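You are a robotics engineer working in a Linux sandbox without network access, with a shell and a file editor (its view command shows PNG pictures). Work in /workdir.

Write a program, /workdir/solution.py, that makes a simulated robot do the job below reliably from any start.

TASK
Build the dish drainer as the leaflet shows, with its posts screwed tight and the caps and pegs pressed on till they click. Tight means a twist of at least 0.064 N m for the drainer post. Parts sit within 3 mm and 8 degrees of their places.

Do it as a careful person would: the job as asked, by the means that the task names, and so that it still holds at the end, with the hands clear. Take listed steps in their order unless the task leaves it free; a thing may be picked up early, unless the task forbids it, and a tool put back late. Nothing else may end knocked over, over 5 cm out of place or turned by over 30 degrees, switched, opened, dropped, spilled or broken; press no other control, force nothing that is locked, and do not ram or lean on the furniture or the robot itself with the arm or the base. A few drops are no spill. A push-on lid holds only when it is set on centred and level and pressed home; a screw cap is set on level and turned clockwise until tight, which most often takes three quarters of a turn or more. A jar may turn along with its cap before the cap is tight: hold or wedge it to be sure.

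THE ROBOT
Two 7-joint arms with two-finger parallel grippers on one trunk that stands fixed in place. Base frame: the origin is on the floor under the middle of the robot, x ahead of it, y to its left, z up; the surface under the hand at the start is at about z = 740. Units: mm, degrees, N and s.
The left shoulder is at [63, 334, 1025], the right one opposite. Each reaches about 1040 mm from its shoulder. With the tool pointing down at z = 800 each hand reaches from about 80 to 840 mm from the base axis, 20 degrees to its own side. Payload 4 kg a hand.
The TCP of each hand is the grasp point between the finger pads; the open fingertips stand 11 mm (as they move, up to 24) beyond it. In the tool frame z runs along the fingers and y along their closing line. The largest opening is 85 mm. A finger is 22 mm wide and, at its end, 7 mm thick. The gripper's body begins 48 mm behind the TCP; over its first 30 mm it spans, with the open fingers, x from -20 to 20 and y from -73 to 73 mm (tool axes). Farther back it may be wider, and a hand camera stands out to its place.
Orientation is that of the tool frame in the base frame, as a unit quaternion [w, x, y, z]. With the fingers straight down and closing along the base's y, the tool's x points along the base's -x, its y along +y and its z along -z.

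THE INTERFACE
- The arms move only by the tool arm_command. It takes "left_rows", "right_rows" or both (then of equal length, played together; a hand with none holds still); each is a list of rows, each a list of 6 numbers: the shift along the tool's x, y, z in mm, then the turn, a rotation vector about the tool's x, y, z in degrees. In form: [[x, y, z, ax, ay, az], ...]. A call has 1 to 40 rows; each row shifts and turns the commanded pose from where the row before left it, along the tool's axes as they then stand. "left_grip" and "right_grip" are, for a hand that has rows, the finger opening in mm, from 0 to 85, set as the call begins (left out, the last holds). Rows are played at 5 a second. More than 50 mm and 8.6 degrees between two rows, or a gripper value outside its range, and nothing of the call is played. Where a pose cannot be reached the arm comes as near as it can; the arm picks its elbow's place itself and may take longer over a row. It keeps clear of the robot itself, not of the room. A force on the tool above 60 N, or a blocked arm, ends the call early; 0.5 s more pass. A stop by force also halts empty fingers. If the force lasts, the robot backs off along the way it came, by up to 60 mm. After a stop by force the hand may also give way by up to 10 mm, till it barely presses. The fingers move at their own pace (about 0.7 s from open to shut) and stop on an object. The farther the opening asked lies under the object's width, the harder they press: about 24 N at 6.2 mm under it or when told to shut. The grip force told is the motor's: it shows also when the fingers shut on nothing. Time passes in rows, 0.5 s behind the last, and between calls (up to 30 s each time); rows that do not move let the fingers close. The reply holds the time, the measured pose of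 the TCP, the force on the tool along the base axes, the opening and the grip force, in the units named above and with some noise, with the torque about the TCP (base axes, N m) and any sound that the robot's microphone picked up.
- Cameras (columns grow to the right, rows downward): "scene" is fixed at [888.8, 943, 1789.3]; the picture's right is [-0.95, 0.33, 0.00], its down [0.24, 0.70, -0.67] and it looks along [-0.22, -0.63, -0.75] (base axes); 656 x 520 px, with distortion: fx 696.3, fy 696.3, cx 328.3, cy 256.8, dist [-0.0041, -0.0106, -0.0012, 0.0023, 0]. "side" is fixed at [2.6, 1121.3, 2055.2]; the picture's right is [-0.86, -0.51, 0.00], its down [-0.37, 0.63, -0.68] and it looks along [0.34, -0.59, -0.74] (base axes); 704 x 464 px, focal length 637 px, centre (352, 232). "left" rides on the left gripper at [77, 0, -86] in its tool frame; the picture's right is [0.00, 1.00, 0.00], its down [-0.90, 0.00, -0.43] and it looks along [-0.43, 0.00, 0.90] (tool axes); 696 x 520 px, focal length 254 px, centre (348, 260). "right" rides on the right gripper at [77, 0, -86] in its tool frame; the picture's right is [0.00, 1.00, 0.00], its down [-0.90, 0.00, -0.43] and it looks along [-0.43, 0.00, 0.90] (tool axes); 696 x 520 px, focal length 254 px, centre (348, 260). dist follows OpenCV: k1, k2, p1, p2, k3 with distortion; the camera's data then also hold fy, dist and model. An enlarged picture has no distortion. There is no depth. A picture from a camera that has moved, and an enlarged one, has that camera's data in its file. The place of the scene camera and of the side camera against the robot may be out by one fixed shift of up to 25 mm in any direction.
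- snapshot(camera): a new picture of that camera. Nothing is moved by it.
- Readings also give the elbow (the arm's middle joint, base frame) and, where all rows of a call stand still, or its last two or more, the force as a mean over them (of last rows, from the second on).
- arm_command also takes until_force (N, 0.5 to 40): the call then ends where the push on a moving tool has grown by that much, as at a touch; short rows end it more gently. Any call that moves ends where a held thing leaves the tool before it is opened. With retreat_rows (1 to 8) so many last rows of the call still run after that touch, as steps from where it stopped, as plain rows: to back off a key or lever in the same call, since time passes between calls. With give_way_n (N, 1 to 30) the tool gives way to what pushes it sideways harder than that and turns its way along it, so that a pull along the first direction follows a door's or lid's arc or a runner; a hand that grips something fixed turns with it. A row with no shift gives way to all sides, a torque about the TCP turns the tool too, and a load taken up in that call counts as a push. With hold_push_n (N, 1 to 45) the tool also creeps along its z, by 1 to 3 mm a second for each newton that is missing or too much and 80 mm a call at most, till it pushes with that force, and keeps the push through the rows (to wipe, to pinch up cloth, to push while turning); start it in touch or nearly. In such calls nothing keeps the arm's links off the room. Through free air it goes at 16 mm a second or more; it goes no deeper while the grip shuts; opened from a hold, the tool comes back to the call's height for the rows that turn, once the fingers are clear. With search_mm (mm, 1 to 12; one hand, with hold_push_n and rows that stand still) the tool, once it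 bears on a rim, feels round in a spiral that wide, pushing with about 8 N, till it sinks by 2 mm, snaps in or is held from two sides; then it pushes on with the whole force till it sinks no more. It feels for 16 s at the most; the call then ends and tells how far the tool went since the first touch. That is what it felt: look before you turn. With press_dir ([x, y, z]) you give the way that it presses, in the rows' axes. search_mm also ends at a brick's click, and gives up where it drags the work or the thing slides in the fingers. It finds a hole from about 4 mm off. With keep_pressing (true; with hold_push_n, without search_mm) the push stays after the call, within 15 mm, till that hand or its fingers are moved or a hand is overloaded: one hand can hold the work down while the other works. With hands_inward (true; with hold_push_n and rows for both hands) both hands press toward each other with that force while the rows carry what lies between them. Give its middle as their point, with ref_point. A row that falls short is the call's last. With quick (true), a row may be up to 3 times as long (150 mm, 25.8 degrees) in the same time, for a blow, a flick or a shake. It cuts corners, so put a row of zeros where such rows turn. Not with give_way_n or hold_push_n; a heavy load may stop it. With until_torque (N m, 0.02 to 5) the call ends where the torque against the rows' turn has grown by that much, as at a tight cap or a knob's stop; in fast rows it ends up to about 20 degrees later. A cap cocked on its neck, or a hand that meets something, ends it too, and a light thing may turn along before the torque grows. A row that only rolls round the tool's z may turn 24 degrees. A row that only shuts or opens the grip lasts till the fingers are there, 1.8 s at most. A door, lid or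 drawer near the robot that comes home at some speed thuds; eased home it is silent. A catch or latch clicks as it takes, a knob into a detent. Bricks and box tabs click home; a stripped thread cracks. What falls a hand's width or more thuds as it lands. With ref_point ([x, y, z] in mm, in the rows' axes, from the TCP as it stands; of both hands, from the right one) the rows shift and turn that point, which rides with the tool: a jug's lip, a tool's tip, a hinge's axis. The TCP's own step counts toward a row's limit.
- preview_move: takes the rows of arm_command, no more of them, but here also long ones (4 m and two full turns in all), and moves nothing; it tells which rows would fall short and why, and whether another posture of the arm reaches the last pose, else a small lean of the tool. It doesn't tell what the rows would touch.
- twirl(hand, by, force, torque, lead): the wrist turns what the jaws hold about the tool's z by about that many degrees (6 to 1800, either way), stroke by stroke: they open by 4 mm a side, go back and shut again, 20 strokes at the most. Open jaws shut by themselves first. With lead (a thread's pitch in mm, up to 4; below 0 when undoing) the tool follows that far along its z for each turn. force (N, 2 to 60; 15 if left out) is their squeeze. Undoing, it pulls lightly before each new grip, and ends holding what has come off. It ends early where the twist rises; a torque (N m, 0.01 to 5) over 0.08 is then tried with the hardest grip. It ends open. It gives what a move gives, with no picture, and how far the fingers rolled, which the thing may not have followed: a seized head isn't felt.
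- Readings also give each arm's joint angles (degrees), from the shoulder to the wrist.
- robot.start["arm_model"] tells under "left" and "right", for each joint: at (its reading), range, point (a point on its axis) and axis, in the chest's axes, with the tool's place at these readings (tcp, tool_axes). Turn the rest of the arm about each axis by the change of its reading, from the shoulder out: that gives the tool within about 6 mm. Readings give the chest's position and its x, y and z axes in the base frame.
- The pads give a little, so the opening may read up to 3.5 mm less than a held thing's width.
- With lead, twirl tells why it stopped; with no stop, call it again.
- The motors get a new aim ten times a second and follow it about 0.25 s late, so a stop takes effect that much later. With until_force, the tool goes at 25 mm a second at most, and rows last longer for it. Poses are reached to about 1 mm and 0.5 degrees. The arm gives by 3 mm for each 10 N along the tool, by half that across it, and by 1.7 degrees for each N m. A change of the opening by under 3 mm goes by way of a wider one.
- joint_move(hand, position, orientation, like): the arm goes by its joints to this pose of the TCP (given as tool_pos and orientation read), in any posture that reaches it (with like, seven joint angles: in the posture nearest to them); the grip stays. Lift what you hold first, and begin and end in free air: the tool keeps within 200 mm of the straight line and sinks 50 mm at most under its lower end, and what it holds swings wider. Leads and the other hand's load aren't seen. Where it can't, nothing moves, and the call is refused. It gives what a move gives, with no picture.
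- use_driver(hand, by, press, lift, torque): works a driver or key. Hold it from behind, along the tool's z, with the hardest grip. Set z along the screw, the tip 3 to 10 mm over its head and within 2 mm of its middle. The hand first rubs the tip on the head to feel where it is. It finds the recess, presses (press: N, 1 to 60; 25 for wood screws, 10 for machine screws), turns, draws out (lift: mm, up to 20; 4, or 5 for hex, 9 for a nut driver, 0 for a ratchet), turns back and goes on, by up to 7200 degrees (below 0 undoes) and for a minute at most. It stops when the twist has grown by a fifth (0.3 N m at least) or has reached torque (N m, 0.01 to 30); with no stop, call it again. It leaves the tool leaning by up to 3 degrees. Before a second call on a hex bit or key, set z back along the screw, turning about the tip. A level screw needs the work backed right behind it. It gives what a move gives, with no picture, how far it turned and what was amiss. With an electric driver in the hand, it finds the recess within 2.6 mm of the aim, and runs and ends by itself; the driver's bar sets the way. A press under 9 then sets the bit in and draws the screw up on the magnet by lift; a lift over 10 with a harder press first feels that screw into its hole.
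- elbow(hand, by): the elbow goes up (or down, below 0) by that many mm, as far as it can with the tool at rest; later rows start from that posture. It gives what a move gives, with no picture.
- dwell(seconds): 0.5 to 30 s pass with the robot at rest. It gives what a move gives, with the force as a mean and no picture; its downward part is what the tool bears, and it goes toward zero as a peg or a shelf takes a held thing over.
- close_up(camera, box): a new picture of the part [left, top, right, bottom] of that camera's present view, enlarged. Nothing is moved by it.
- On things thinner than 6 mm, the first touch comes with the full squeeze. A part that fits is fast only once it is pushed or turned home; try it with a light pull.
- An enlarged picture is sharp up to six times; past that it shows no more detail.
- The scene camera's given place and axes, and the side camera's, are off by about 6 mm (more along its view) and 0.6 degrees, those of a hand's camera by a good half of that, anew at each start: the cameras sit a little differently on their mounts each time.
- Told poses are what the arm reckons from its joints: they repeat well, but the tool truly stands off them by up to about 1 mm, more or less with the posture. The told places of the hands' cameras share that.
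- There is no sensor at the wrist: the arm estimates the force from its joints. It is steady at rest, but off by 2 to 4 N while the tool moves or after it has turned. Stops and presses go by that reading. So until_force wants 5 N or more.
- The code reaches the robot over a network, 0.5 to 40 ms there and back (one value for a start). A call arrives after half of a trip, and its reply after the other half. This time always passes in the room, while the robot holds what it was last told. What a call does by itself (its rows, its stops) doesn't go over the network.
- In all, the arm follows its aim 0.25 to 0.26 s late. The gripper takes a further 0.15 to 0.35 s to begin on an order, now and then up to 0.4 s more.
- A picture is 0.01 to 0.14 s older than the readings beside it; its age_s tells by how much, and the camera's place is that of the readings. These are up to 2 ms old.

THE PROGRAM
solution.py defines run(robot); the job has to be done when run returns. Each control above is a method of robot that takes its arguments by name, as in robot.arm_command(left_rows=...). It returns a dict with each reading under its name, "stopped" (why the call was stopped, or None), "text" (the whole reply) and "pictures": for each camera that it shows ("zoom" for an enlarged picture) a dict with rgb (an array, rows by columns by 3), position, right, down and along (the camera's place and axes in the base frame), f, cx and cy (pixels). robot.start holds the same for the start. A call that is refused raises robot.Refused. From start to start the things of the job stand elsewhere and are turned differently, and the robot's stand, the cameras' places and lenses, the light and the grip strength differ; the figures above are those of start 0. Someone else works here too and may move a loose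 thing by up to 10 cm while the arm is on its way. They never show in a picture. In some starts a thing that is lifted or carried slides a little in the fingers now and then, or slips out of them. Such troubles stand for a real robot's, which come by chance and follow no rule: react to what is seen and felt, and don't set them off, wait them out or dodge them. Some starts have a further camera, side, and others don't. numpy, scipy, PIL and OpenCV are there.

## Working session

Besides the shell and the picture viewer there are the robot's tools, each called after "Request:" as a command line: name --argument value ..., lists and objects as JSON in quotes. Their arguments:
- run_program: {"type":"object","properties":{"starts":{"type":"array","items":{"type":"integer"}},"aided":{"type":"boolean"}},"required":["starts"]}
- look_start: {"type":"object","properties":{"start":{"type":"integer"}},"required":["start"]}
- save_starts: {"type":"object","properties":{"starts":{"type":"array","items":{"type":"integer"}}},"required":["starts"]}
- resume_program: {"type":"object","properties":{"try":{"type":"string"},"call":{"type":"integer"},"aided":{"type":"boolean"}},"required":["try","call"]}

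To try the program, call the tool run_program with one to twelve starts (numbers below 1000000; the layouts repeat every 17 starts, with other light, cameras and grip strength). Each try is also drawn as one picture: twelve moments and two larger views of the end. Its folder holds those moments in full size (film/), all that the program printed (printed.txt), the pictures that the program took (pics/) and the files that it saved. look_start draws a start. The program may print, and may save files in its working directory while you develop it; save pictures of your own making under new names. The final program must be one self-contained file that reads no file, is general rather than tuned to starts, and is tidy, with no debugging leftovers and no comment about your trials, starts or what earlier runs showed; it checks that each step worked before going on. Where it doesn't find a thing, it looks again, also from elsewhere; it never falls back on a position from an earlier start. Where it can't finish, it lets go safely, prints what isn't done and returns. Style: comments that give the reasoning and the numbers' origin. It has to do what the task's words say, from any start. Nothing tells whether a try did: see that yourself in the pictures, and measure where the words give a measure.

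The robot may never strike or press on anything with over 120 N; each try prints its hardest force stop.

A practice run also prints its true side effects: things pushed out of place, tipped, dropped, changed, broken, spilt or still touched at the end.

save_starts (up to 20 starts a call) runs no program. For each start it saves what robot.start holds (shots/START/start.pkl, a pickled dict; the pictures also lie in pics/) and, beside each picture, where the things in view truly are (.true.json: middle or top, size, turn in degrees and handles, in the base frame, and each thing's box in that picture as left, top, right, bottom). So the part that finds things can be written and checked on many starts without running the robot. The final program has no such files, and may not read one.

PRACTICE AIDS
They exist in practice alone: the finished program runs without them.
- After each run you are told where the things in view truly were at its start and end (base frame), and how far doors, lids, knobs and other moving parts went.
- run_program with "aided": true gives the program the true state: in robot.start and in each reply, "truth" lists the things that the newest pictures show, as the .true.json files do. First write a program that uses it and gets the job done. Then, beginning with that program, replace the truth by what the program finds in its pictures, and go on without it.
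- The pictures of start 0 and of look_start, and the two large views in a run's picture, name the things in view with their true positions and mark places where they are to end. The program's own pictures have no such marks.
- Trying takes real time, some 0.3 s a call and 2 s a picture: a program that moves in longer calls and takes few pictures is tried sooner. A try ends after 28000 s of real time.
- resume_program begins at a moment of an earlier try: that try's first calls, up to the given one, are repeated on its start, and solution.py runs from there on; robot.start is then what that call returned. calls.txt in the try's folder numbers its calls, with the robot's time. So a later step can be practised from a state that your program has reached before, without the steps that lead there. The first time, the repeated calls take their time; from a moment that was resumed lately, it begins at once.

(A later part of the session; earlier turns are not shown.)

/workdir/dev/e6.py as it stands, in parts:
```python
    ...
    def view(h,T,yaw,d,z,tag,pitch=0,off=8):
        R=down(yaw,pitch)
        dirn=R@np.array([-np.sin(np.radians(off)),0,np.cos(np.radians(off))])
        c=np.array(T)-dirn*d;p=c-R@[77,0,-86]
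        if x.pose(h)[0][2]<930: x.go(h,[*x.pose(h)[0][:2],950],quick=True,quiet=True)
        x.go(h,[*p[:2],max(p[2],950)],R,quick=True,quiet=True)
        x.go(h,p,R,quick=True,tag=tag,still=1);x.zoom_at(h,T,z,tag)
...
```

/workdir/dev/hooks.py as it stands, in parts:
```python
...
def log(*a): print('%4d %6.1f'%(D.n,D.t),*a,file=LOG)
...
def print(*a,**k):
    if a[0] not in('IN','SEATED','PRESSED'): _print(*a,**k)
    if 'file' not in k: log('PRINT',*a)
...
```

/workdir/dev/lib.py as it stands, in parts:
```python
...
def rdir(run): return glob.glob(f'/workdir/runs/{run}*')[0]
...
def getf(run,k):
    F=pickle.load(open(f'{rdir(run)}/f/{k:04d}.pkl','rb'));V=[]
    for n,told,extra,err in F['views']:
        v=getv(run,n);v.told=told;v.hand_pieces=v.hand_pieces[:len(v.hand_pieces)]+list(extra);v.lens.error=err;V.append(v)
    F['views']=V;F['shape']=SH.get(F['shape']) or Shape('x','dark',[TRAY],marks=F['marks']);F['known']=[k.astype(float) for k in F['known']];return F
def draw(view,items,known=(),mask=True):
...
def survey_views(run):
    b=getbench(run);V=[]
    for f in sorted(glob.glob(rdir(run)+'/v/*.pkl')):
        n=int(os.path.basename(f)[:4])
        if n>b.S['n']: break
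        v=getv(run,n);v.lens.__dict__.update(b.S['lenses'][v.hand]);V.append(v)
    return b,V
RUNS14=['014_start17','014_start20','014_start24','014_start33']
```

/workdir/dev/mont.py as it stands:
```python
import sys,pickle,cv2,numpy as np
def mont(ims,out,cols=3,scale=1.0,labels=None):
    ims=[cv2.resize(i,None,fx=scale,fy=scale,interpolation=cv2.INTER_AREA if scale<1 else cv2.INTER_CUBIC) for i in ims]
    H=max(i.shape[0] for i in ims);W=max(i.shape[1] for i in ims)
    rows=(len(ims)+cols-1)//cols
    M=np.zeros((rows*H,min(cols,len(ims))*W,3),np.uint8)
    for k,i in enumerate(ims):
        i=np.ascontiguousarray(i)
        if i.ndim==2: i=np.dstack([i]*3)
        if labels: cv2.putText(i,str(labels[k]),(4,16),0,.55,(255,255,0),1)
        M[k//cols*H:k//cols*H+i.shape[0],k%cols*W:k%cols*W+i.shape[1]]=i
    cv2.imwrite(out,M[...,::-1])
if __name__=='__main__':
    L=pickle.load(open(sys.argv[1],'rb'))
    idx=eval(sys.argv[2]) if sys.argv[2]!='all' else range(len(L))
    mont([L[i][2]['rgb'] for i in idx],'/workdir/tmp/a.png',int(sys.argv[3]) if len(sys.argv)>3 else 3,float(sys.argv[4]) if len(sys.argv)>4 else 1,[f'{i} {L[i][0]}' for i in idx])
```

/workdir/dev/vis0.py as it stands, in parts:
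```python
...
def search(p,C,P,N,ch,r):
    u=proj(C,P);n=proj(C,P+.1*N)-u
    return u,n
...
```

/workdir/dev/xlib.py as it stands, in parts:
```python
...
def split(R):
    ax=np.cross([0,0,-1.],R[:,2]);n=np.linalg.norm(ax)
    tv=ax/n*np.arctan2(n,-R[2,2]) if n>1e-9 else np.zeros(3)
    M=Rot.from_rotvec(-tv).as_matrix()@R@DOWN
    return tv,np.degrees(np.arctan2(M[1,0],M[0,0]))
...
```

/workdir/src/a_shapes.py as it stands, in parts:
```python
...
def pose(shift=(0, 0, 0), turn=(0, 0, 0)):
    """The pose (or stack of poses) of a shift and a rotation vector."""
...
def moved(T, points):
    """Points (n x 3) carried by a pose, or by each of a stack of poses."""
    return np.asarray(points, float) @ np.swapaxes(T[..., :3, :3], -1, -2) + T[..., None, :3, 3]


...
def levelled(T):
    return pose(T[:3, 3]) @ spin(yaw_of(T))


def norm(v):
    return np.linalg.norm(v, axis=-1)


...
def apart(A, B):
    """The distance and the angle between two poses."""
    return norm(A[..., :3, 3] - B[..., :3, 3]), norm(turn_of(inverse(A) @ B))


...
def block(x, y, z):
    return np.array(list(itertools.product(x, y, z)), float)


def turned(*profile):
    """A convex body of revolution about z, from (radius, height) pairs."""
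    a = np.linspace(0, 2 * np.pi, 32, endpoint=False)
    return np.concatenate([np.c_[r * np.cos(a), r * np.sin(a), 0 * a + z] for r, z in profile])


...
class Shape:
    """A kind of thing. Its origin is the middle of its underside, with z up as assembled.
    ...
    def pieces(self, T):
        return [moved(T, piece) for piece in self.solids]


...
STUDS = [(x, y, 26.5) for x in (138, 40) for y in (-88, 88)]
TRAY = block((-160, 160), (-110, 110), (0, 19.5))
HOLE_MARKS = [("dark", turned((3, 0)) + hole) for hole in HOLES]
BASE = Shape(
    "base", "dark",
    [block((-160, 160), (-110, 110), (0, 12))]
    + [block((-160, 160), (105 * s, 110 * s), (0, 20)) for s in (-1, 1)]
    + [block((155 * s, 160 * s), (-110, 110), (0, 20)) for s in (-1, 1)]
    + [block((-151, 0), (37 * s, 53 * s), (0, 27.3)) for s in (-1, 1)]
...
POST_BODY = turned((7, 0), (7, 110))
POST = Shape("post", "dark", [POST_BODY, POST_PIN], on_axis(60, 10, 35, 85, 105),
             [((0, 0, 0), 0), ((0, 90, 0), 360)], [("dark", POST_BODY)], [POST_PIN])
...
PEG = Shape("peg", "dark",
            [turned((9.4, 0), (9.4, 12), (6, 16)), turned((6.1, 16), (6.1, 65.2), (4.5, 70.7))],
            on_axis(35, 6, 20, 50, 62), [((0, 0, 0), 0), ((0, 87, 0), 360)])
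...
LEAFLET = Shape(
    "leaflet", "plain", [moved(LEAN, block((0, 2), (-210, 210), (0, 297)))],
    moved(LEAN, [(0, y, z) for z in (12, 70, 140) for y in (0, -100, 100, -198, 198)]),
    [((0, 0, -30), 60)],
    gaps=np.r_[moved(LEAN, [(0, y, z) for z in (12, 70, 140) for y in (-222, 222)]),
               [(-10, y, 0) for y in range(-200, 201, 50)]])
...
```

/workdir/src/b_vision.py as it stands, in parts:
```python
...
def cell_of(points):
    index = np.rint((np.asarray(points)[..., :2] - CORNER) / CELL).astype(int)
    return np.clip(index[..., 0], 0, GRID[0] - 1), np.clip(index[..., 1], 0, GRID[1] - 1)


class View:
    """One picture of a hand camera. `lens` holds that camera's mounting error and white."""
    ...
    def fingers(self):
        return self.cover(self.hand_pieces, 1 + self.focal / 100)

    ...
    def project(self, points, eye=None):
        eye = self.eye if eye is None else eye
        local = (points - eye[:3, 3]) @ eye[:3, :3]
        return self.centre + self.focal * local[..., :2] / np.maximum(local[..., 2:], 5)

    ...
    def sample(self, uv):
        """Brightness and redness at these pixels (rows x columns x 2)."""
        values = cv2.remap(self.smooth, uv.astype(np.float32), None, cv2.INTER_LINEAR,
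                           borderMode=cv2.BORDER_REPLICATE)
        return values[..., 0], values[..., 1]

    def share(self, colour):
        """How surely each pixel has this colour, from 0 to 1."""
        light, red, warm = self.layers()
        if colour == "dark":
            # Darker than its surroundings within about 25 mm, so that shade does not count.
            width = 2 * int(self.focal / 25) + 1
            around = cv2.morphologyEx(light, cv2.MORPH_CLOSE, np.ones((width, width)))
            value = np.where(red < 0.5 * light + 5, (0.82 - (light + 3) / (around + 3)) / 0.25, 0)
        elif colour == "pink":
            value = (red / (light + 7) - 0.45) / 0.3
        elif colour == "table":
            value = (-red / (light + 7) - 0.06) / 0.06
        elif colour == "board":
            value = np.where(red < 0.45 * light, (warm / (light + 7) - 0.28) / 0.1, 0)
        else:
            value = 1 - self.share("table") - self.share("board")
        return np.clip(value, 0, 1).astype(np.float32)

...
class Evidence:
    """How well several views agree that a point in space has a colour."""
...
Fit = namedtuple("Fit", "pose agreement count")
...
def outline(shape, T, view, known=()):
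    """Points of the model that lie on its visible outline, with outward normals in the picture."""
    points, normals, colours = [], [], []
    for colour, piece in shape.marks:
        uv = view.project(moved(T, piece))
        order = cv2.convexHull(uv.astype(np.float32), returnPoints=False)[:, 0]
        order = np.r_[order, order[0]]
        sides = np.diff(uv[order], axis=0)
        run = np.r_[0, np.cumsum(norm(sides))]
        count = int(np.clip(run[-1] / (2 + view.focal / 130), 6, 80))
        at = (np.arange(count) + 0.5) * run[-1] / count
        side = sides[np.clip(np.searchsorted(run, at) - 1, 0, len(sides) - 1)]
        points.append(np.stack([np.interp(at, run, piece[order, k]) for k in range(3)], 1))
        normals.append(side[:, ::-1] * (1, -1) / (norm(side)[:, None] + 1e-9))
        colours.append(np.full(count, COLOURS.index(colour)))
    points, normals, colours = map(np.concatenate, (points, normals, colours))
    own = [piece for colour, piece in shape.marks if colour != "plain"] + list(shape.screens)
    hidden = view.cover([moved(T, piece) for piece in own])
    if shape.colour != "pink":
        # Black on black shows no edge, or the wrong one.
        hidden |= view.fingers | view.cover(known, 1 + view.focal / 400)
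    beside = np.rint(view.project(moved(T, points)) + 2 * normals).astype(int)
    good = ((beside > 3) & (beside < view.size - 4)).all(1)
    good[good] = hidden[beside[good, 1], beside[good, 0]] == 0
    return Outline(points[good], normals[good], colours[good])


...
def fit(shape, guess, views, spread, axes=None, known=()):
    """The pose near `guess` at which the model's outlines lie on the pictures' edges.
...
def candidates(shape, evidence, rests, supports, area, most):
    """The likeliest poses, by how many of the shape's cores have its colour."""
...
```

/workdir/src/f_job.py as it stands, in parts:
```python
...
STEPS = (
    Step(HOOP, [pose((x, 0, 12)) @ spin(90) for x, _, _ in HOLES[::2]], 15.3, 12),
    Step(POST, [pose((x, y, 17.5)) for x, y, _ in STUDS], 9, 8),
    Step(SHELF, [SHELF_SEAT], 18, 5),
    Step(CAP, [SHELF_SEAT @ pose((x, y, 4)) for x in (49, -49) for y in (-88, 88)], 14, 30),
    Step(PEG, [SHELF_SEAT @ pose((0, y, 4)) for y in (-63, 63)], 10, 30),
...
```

```bash
cd /workdir && python3 - <<'E'
import re
p='src/a_shapes.py';s=open(p).read()
s=s.replace('TRAY = block((-160, 160), (-110, 110), (0, 19.5))','''# The tray's edges are rounded; this is the piece that has the same outline.
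TRAY = np.r_[block((-159.6, 159.6), (-109.6, 109.6), (3.3,)),
             block((-160.3, 160.3), (-110.3, 110.3), (18.5,))]''')
open(p,'w').write(s)
p='src/b_vision.py';s=open(p).read()
s=s.replace("(2 + view.focal / 130), 6, 80))","(2 + view.focal / 130), 6, 200))")
open(p,'w').write(s)
E
cat > dev/t18.py <<'E'
exec(open('/workdir/dev/lib.py').read())
import re
LEGS=[turned((2.85,16),(2.85,34))+(x,0,0) for x in (-45,45)]
def marker(n,legs):
    fitted=[(st.shape,x) for st in STEPS for x in st.seats][:n]
    marks=BASE.marks[2*min(n,5):];scr=[]
    for sh,T in fitted:
        scr+=sh.pieces(T)
        if sh is POST: marks=marks+[('dark',moved(T,POST_BODY))]
        elif legs: marks=marks+[('dark',moved(T,p)) for p in LEGS]
    return Shape('d','dark',[TRAY],marks=marks,screens=scr)
tot={}
for run in RUNS14:
    L=open(rdir(run)+'/log.txt').read().split('\n');n=0;pairs={};stud={}
    for l in L:
        m=re.search(r'==== install (\w+) (\d+)',l)
        if m: n=int(m[2])
        m=re.match(r'\s*(\d+) .*fit#(\d+) base_in drainer \[(\d+)\]',l)
        if m: pairs.setdefault((int(m[1]),n),{}).setdefault(int(m[3]),int(m[2]))
    for (call,n),d in pairs.items():
        if len(d)<2: continue
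        F=[getf(run,k) for k in d.values()];row=[]
        for mode in ('old','legs','nolegs'):
            res=[]
            for f in F:
                g=f['guess'].copy()
                if mode=='old': res.append(Fit(f['pose'],0,0));continue
                g=levelled(g);g[2,3]=740
                res.append(fit(marker(n,mode=='legs'),g,f['views'],(2,2,.4,.05,.05,.7),known=f['known']))
            P=[(138,88,26),(138,-88,26),(-100,0,26)]
            e=norm((moved(res[0].pose,P)-moved(res[1].pose,P))[:,:2]).max()
            tot.setdefault((run,mode),[]).append((e,res[0].agreement,res[1].agreement,res[0].count,res[1].count))
for k,v in tot.items():
    v=np.array(v);print(k,'diff med %.2f max %.2f'%(np.median(v[:,0]),v[:,0].max()),'agree min',v[:,1:3].min(0),'med',np.median(v[:,1:3],0),'count min',v[:,3:].min(0).round())
E
time python3 dev/t18.py
```

```text
('014_start17', 'old') diff med 1.80 max 4.24 agree min [0. 0.] med [0. 0.] count min [0. 0.]
('014_start17', 'legs') diff med 0.76 max 1.52 agree min [0.84 0.82] med [0.9  0.91] count min [51. 23.]
('014_start17', 'nolegs') diff med 0.66 max 2.09 agree min [0.81 0.73] med [0.91 0.89] count min [51. 23.]
('014_start20', 'old') diff med 1.90 max 3.06 agree min [0. 0.] med [0. 0.] count min [0. 0.]
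('014_start20', 'legs') diff med 1.44 max 4.19 agree min [0.71 0.56] med [0.82 0.78] count min [32. 99.]
('014_start20', 'nolegs') diff med 1.50 max 4.14 agree min [0.68 0.54] med [0.8  0.76] count min [32. 84.]
('014_start24', 'old') diff med 0.81 max 4.44 agree min [0. 0.] med [0. 0.] count min [0. 0.]
('014_start24', 'legs') diff med 0.83 max 1.60 agree min [0.8  0.74] med [0.86 0.87] count min [108. 137.]
('014_start24', 'nolegs') diff med 0.77 max 1.51 agree min [0.81 0.74] med [0.87 0.84] count min [69. 90.]
('014_start33', 'old') diff med 2.14 max 3.84 agree min [0. 0.] med [0. 0.] count min [0. 0.]
('014_start33', 'legs') diff med 1.72 max 3.18 agree min [0.73 0.75] med [0.84 0.85] count min [36. 48.]
('014_start33', 'nolegs') diff med 1.72 max 3.04 agree min [0.67 0.72] med [0.84 0.85] count min [36. 33.]
real	0m14.813s
user	0m14.631s
sys	0m0.244s
```

```bash
cd /workdir && cat > dev/t19.py <<'E'
exec(open('/workdir/dev/lib.py').read())
import re
old=View.layers
def new(self):
    rgb = cv2.GaussianBlur(self.rgb.astype(np.float32) / self.lens.white, (0, 0), 0.8)
    return np.maximum(rgb[...,0],rgb[...,1]), rgb[..., 0] - rgb[..., 1], rgb[..., 0] - rgb[..., 2]
for run in RUNS14:
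    res={}
    for l in open(rdir(run)+'/log.txt'):
        m=re.search(r'fit#(\d+) (examine|take|look_at_held) (hoop|post|peg|shelf) ',l)
        if not m: continue
        o=[]
        for lay in (old,new):
            View.layers=lay;F=getf(run,int(m[1]));f=fit(F['shape'],F['guess'],F['views'],F['spread'],F['axes'],F['known']);o.append(f)
        g=[]
        for v in F['views']:
            li,re_=v.sample(v.project(moved(f.pose,F['shape'].cores))[None]);g.append(np.median(-re_/(li+7)))
        res.setdefault((m[2],m[3]),[]).append((o[0].agreement,o[1].agreement,apart(o[0].pose,o[1].pose)[0],max(g)))
        if m[3]=='peg' and m[2]=='examine': print('  ',m[1],np.round(res[(m[2],m[3])][-1],2),np.round(g,2))
    print(run,' | '.join('%s %s min %s d%.1f g%.2f'%(k[0][:4],k[1],np.array(v)[:,:2].min(0),np.array(v)[:,2].max(),np.array(v)[:,3].max()) for k,v in res.items()))
E
time python3 dev/t19.py
```

```text
014_start17 exam hoop min [0.92 0.92] d1.3 g0.04 | take hoop min [0.98 0.98] d0.0 g-0.03 | look hoop min [0.87 0.88] d0.3 g0.06 | exam post min [0.97 0.96] d0.0 g0.01 | take post min [0.83 0.78] d0.1 g-0.09 | look post min [0.84 0.84] d0.4 g0.15 | exam shelf min [0.96 0.96] d0.0 g0.04 | take shelf min [0.98 0.98] d0.0 g0.04 | look shelf min [0.98 0.98] d0.0 g0.04
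   483 [ 0.97  0.99  0.27 -0.11] [-0.32 -0.11]
   491 [0.56 0.56 0.6  0.47] [0.29 0.47]
   492 [0.48 0.47 2.15 0.31] [ 0.31 -0.08]
   493 [0.6  0.56 0.79 0.5 ] [0.3 0.5]
   494 [0.46 0.42 0.93 0.46] [0.29 0.46]
   495 [ 0.69  0.7   0.02 -0.26] [-0.26 -0.28]
   497 [ 0.86  0.88  0.1  -0.04] [-0.22 -0.04]
014_start20 exam hoop min [0.82 0.87] d2.7 g-0.11 | take hoop min [0.95 0.95] d0.1 g-0.23 | look hoop min [0.89 0.88] d0.3 g-0.13 | exam post min [0.96 0.95] d0.2 g0.01 | take post min [0.88 0.85] d0.0 g-0.17 | look post min [0.9 0.9] d0.2 g-0.10 | exam shelf min [0.99 0.98] d0.0 g-0.16 | take shelf min [0.99 0.99] d0.0 g-0.18 | look shelf min [0.97 0.96] d0.0 g-0.08 | exam peg min [0.46 0.42] d2.1 g0.50 | take peg min [0.92 0.9 ] d0.0 g0.17 | look peg min [0.93 0.91] d0.0 g-0.04
014_start24 exam hoop min [0.91 0.91] d0.1 g0.00 | take hoop min [0.98 0.98] d0.0 g-0.08 | look hoop min [0.89 0.9 ] d0.3 g0.03 | exam post min [0.93 0.93] d0.2 g0.02 | take post min [0.95 0.91] d0.0 g-0.12 | look post min [0.87 0.87] d0.3 g0.37 | exam shelf min [0.98 0.97] d0.0 g-0.00 | take shelf min [0.99 0.99] d0.0 g-0.01 | look shelf min [0.98 0.97] d0.0 g0.01
014_start33 exam hoop min [0.9  0.92] d1.2 g-0.07 | take hoop min [0.97 0.97] d0.0 g-0.16 | look hoop min [0.91 0.91] d0.2 g-0.13 | exam post min [0.93 0.85] d4.6 g0.01 | take post min [0.87 0.71] d0.1 g-0.16 | look post min [0.86 0.84] d0.4 g0.07 | exam shelf min [0.98 0.97] d0.0 g-0.09 | take shelf min [0.99 0.99] d0.0 g-0.10 | look shelf min [0.94 0.94] d0.0 g-0.03
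real	0m16.254s
user	0m15.881s
sys	0m0.373s
```

```bash
cd /workdir && python3 - <<'E'
p='src/b_vision.py';s=open(p).read()
old='''            value = np.where(red < 0.5 * light + 5, (0.82 - (light + 3) / (around + 3)) / 0.25, 0)
'''
new='''            neutral = (red < 0.5 * light + 5) & (red > -0.25 * (light + 7))
            value = np.where(neutral, (0.82 - (light + 3) / (around + 3)) / 0.25, 0)
'''
assert old in s;open(p,'w').write(s.replace(old,new))
E
cat > dev/t20.py <<'E'
exec(open('/workdir/dev/lib.py').read())
b,V=survey_views('014_start20');V=[v for v in V if v.focal<260];print(len(V))
known=[p for q in b.loose if q.shape is not PEG for p in q.shape.pieces(q.pose)]+LEAFLET.pieces(b.leaflet)
T=pose((227.7,-370.4,740));ims=[];lab=[]
print('area',b.table[cell_of(T[:3,3])])
for v in V:
    uv=v.project(moved(T,PEG.cores))
    if ((uv>0)&(uv<v.size)).all():
        ij=uv.astype(int);print(v.n,v.share('dark')[ij[:,1],ij[:,0]],v.fingers[ij[:,1],ij[:,0]])
        c=np.clip(ij[0],60,v.size-60);ims.append(cv2.resize(draw(v,[])[c[1]-60:c[1]+60,c[0]-60:c[0]+60],None,fx=3,fy=3));lab.append(str(v.n))
mont(ims,'/workdir/tmp/a.png',4,1,lab)
ev=Evidence(V,'dark',known)
for g in candidates(PEG,ev,PEG.rests[:1],(740,748),b.table,6):
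    f=fit(PEG,g,V,(2,2,1.5,1.5,1.5,3),known=known);print(g[:3,3],f.agreement,f.count)
E
python3 dev/t20.py
```

```text
14
area 1
12 [1. 1. 1. 1. 1.] [0 0 0 0 0]
15 [1.   1.   1.   0.74 0.61] [0 0 0 0 0]
18 [0.05 1.   0.8  0.   0.  ] [0 0 0 0 0]
64 [0.19 1.   0.   0.1  0.03] [0 0 0 0 0]
67 [0. 0. 0. 0. 0.] [1 1 1 1 1]
70 [1.  1.  1.  1.  0.8] [0 0 0 0 0]
73 [1. 1. 1. 1. 1.] [0 0 0 0 0]
[ 338. -572.  740.] 0.9727065734269523 119.64290853151513
[ 342. -564.  748.] 0.9586341944261142 116.95337171998594
[ 232. -372.  740.] 0.6137887838861377 88.38558487960383
[ 344. -560.  740.] 0.9514244276128778 117.02520459638397
[ 936. -762.  740.] 0.4458049194993179 14.265757423978172
[ 954. -776.  740.] 0.44721556045418703 13.863682374079797
[ 930. -756.  748.] 0.4462864920004744 14.28116774401518
[ 952. -776.  748.] 0.44683049725820584 14.298575912262587
[ 938. -766.  748.] 0.5290907178226647 16.93090297032527
[ 918. -752.  748.] 0.41228478829956516 12.78082843728652
[1004.  418.  740.] 0.4116510390607942 13.996135328067004
[ 230. -374.  748.] 0.6350098065737736 91.44141214662339
```

View /workdir/tmp/a.png

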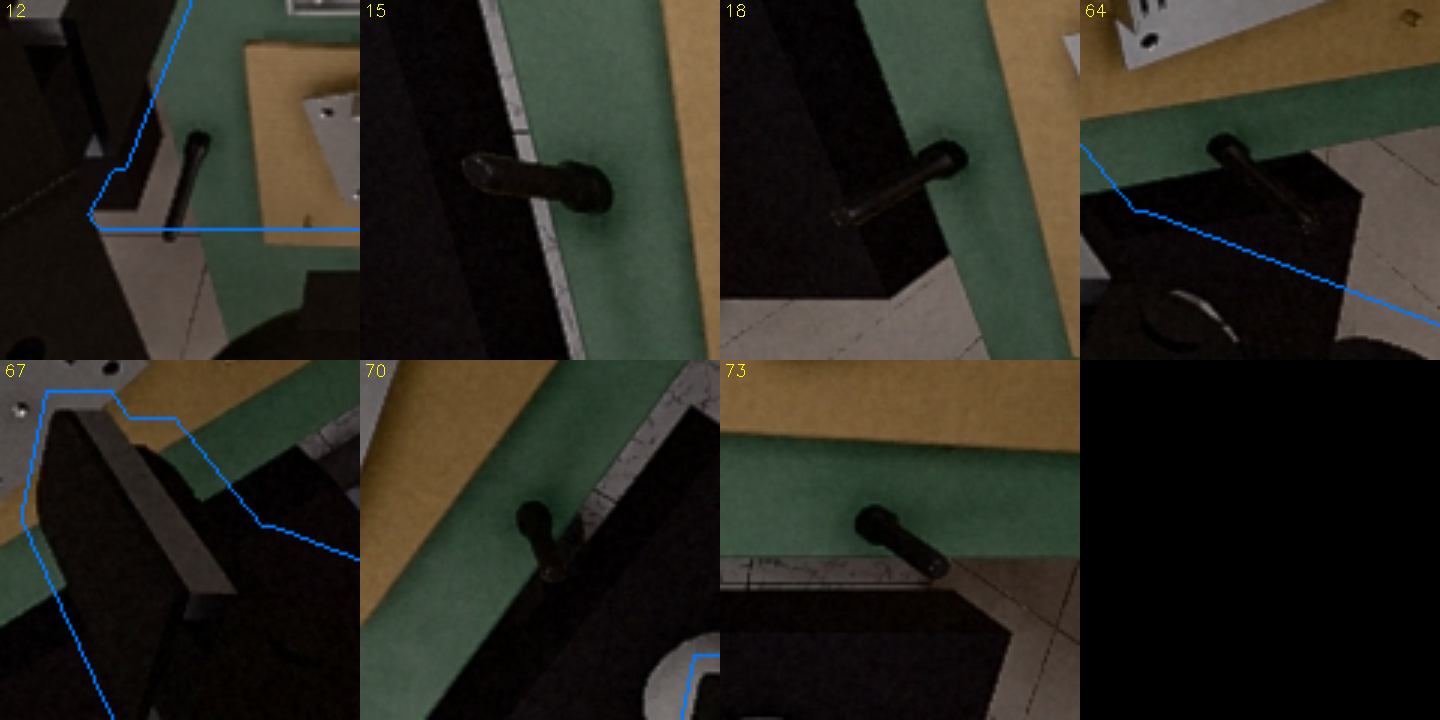

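```bash
cd /workdir && grep -n 'until_torque' dev/*.py | cut -c1-220; grep -l 'until_torque' runs/*/solution.py; for r in $(grep -l 'until_torque' runs/*/solution.py); do d=$(dirname $r); echo $d; head -c 1500 $d/printed.txt; done 2>/dev/null | cut -c1-200 | head -60; python3 dev/lg.py 014_start17 320 385 a | grep 'screw/' | cut -c1-140 | head -14
```

```text
runs/008_start11/solution.py
runs/008_start11
up left t 53.5 p [434.8 -57.2 884.6] rv [-0.1  0.  90. ] F [1.3, 1.2, -3.1] T [-0.05, 0.34, 0.19] w 14.0 40.3 stop None rt 1.3
 n24 dt5.5 err[ 0.51  0.06 -0.1 ] left t 59.0 p [435.1 -53.  881.9] rv [  0.    0.2 -75. ] F [2.0, -0.3, -0.8] T [0.11, 0.13, 0.25] w 14.0 39.6 stop None rt 10.1
[82.7, 68.2, 91.6, 82.9, -68.3, 94.2, -103.6]
down left t 60.5 p [434.1 -53.1 870.5] rv [  0.   -0.1 -75. ] F [0.8, -0.8, 1.5] T [-0.01, 0.16, 0.03] w 14.0 39.9 stop stopped in row 3 (left hand): the force on the tool changed by as much as was as
     stopped in row 3 (left hand): the force on the tool changed by as much as was asked; the commanded pose now lies on the row's line, as far along as the tool got
push left t 61.4 p [434.2 -53.  870.5] rv [ -0.1  -0.1 -75.2] F [-1.4, -1.9, 4.7] T [0.0, 0.13, 0.05] w 14.0 40.2 stop None rt 1.9
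roll left t 66.7 p [434.4 -53.1 869.6] rv [  0.   -0.2 -15.2] F [-3.0, -0.2, 0.7] T [0.02, -0.63, 0.13] w 14.0 40.0 stop stopped in row 15 (left hand): the torque grew by the amount asked; the command
     stopped in row 15 (left hand): the torque grew by the amount asked; the commanded pose is now the measured one
[14.7, 57.1, -65.1, 81.2, 52.4, 74.4, 112.0]
open left t 68.3 p [434.3 -53.1 869.6] rv [  0.   -0.3 -15.2] F [-2.8, -1.5, 0.1] T [-0.03, -0.65, 0.19] w 23.8 0.1 stop None rt 3.4
back left t 73.1 p [434.7 -53.6 869.8] rv [  0
326 l screw/install 5 [748.2 55. 867.3] y-140 t[19. -23.] F [-0.5, -0.1, -1.0] w 27.6 0.2 j7 -50 ey 9
328 l screw/install 16 [750.4 62.6 867. ] y100 t[-30. -5.] F [-0.3, -1.7, -1.0] w 13.9 26.1 j7 86 ey 243
330 l screw/install 17 [748.1 56. 867.7] y-140 t[19. -23.] F [-0.3, -0.4, -0.9] w 27.6 0.0 j7 -56 ey 23
332 l screw/install 16 [750.3 62.9 867.2] y100 t[-30. -5.] F [-0.4, -1.6, 0.3] w 13.9 25.6 j7 85 ey 243
334 l screw/install 17 [748.2 55.3 867.4] y-140 t[19. -23.] F [-0.1, 1.0, -0.9] w 27.6 0.0 j7 -56 ey 22
336 l screw/install 16 [750.1 63.4 867.1] y100 t[-29. -5.] F [0.0, -1.8, 0.5] w 13.9 26.1 j7 84 ey 254
338 l screw/install 17 [747.8 55.7 867.2] y-140 t[19. -23.] F [-1.0, -0.4, 0.5] w 27.6 0.0 j7 -57 ey 26
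340 l screw/install 16 [750.3 63.1 867.2] y100 t[-29. -5.] F [-0.3, -0.2, 0.1] w 13.9 26.1 j7 84 ey 255
342 l screw/install 17 [747.6 56. 867.4] y-140 t[19. -23.] F [-0.9, -0.4, -0.6] w 27.6 0.1 j7 -57 ey 26
344 l screw/install 16 [750.2 63.5 867.2] y100 t[-30. -5.] F [0.3, -0.9, -1.2] w 13.9 25.9 j7 84 ey 257
346 l screw/install 17 [748.1 55.4 867.1] y-140 t[20. -23.] F [0.1, 0.4, -1.6] w 27.6 0.2 j7 -57 ey 26
348 l screw/install 16 [750.3 63.1 866.9] y100 t[-29. -5.] F [1.5, -0.4, -0.7] w 13.9 25.7 j7 84 ey 256
350 l screw/install 17 [748.5 55.9 867.3] y-140 t[19. -23.] F [-0.7, -0.6, -1.7] w 27.6 0.1 j7 -57 ey 25
352 l screw/install 16 [750.2 63. 867.1] y100 t[-29. -5.] F [-0.2, -0.2, -1.2] w 13.9 25.9 j7 84 ey 252
```

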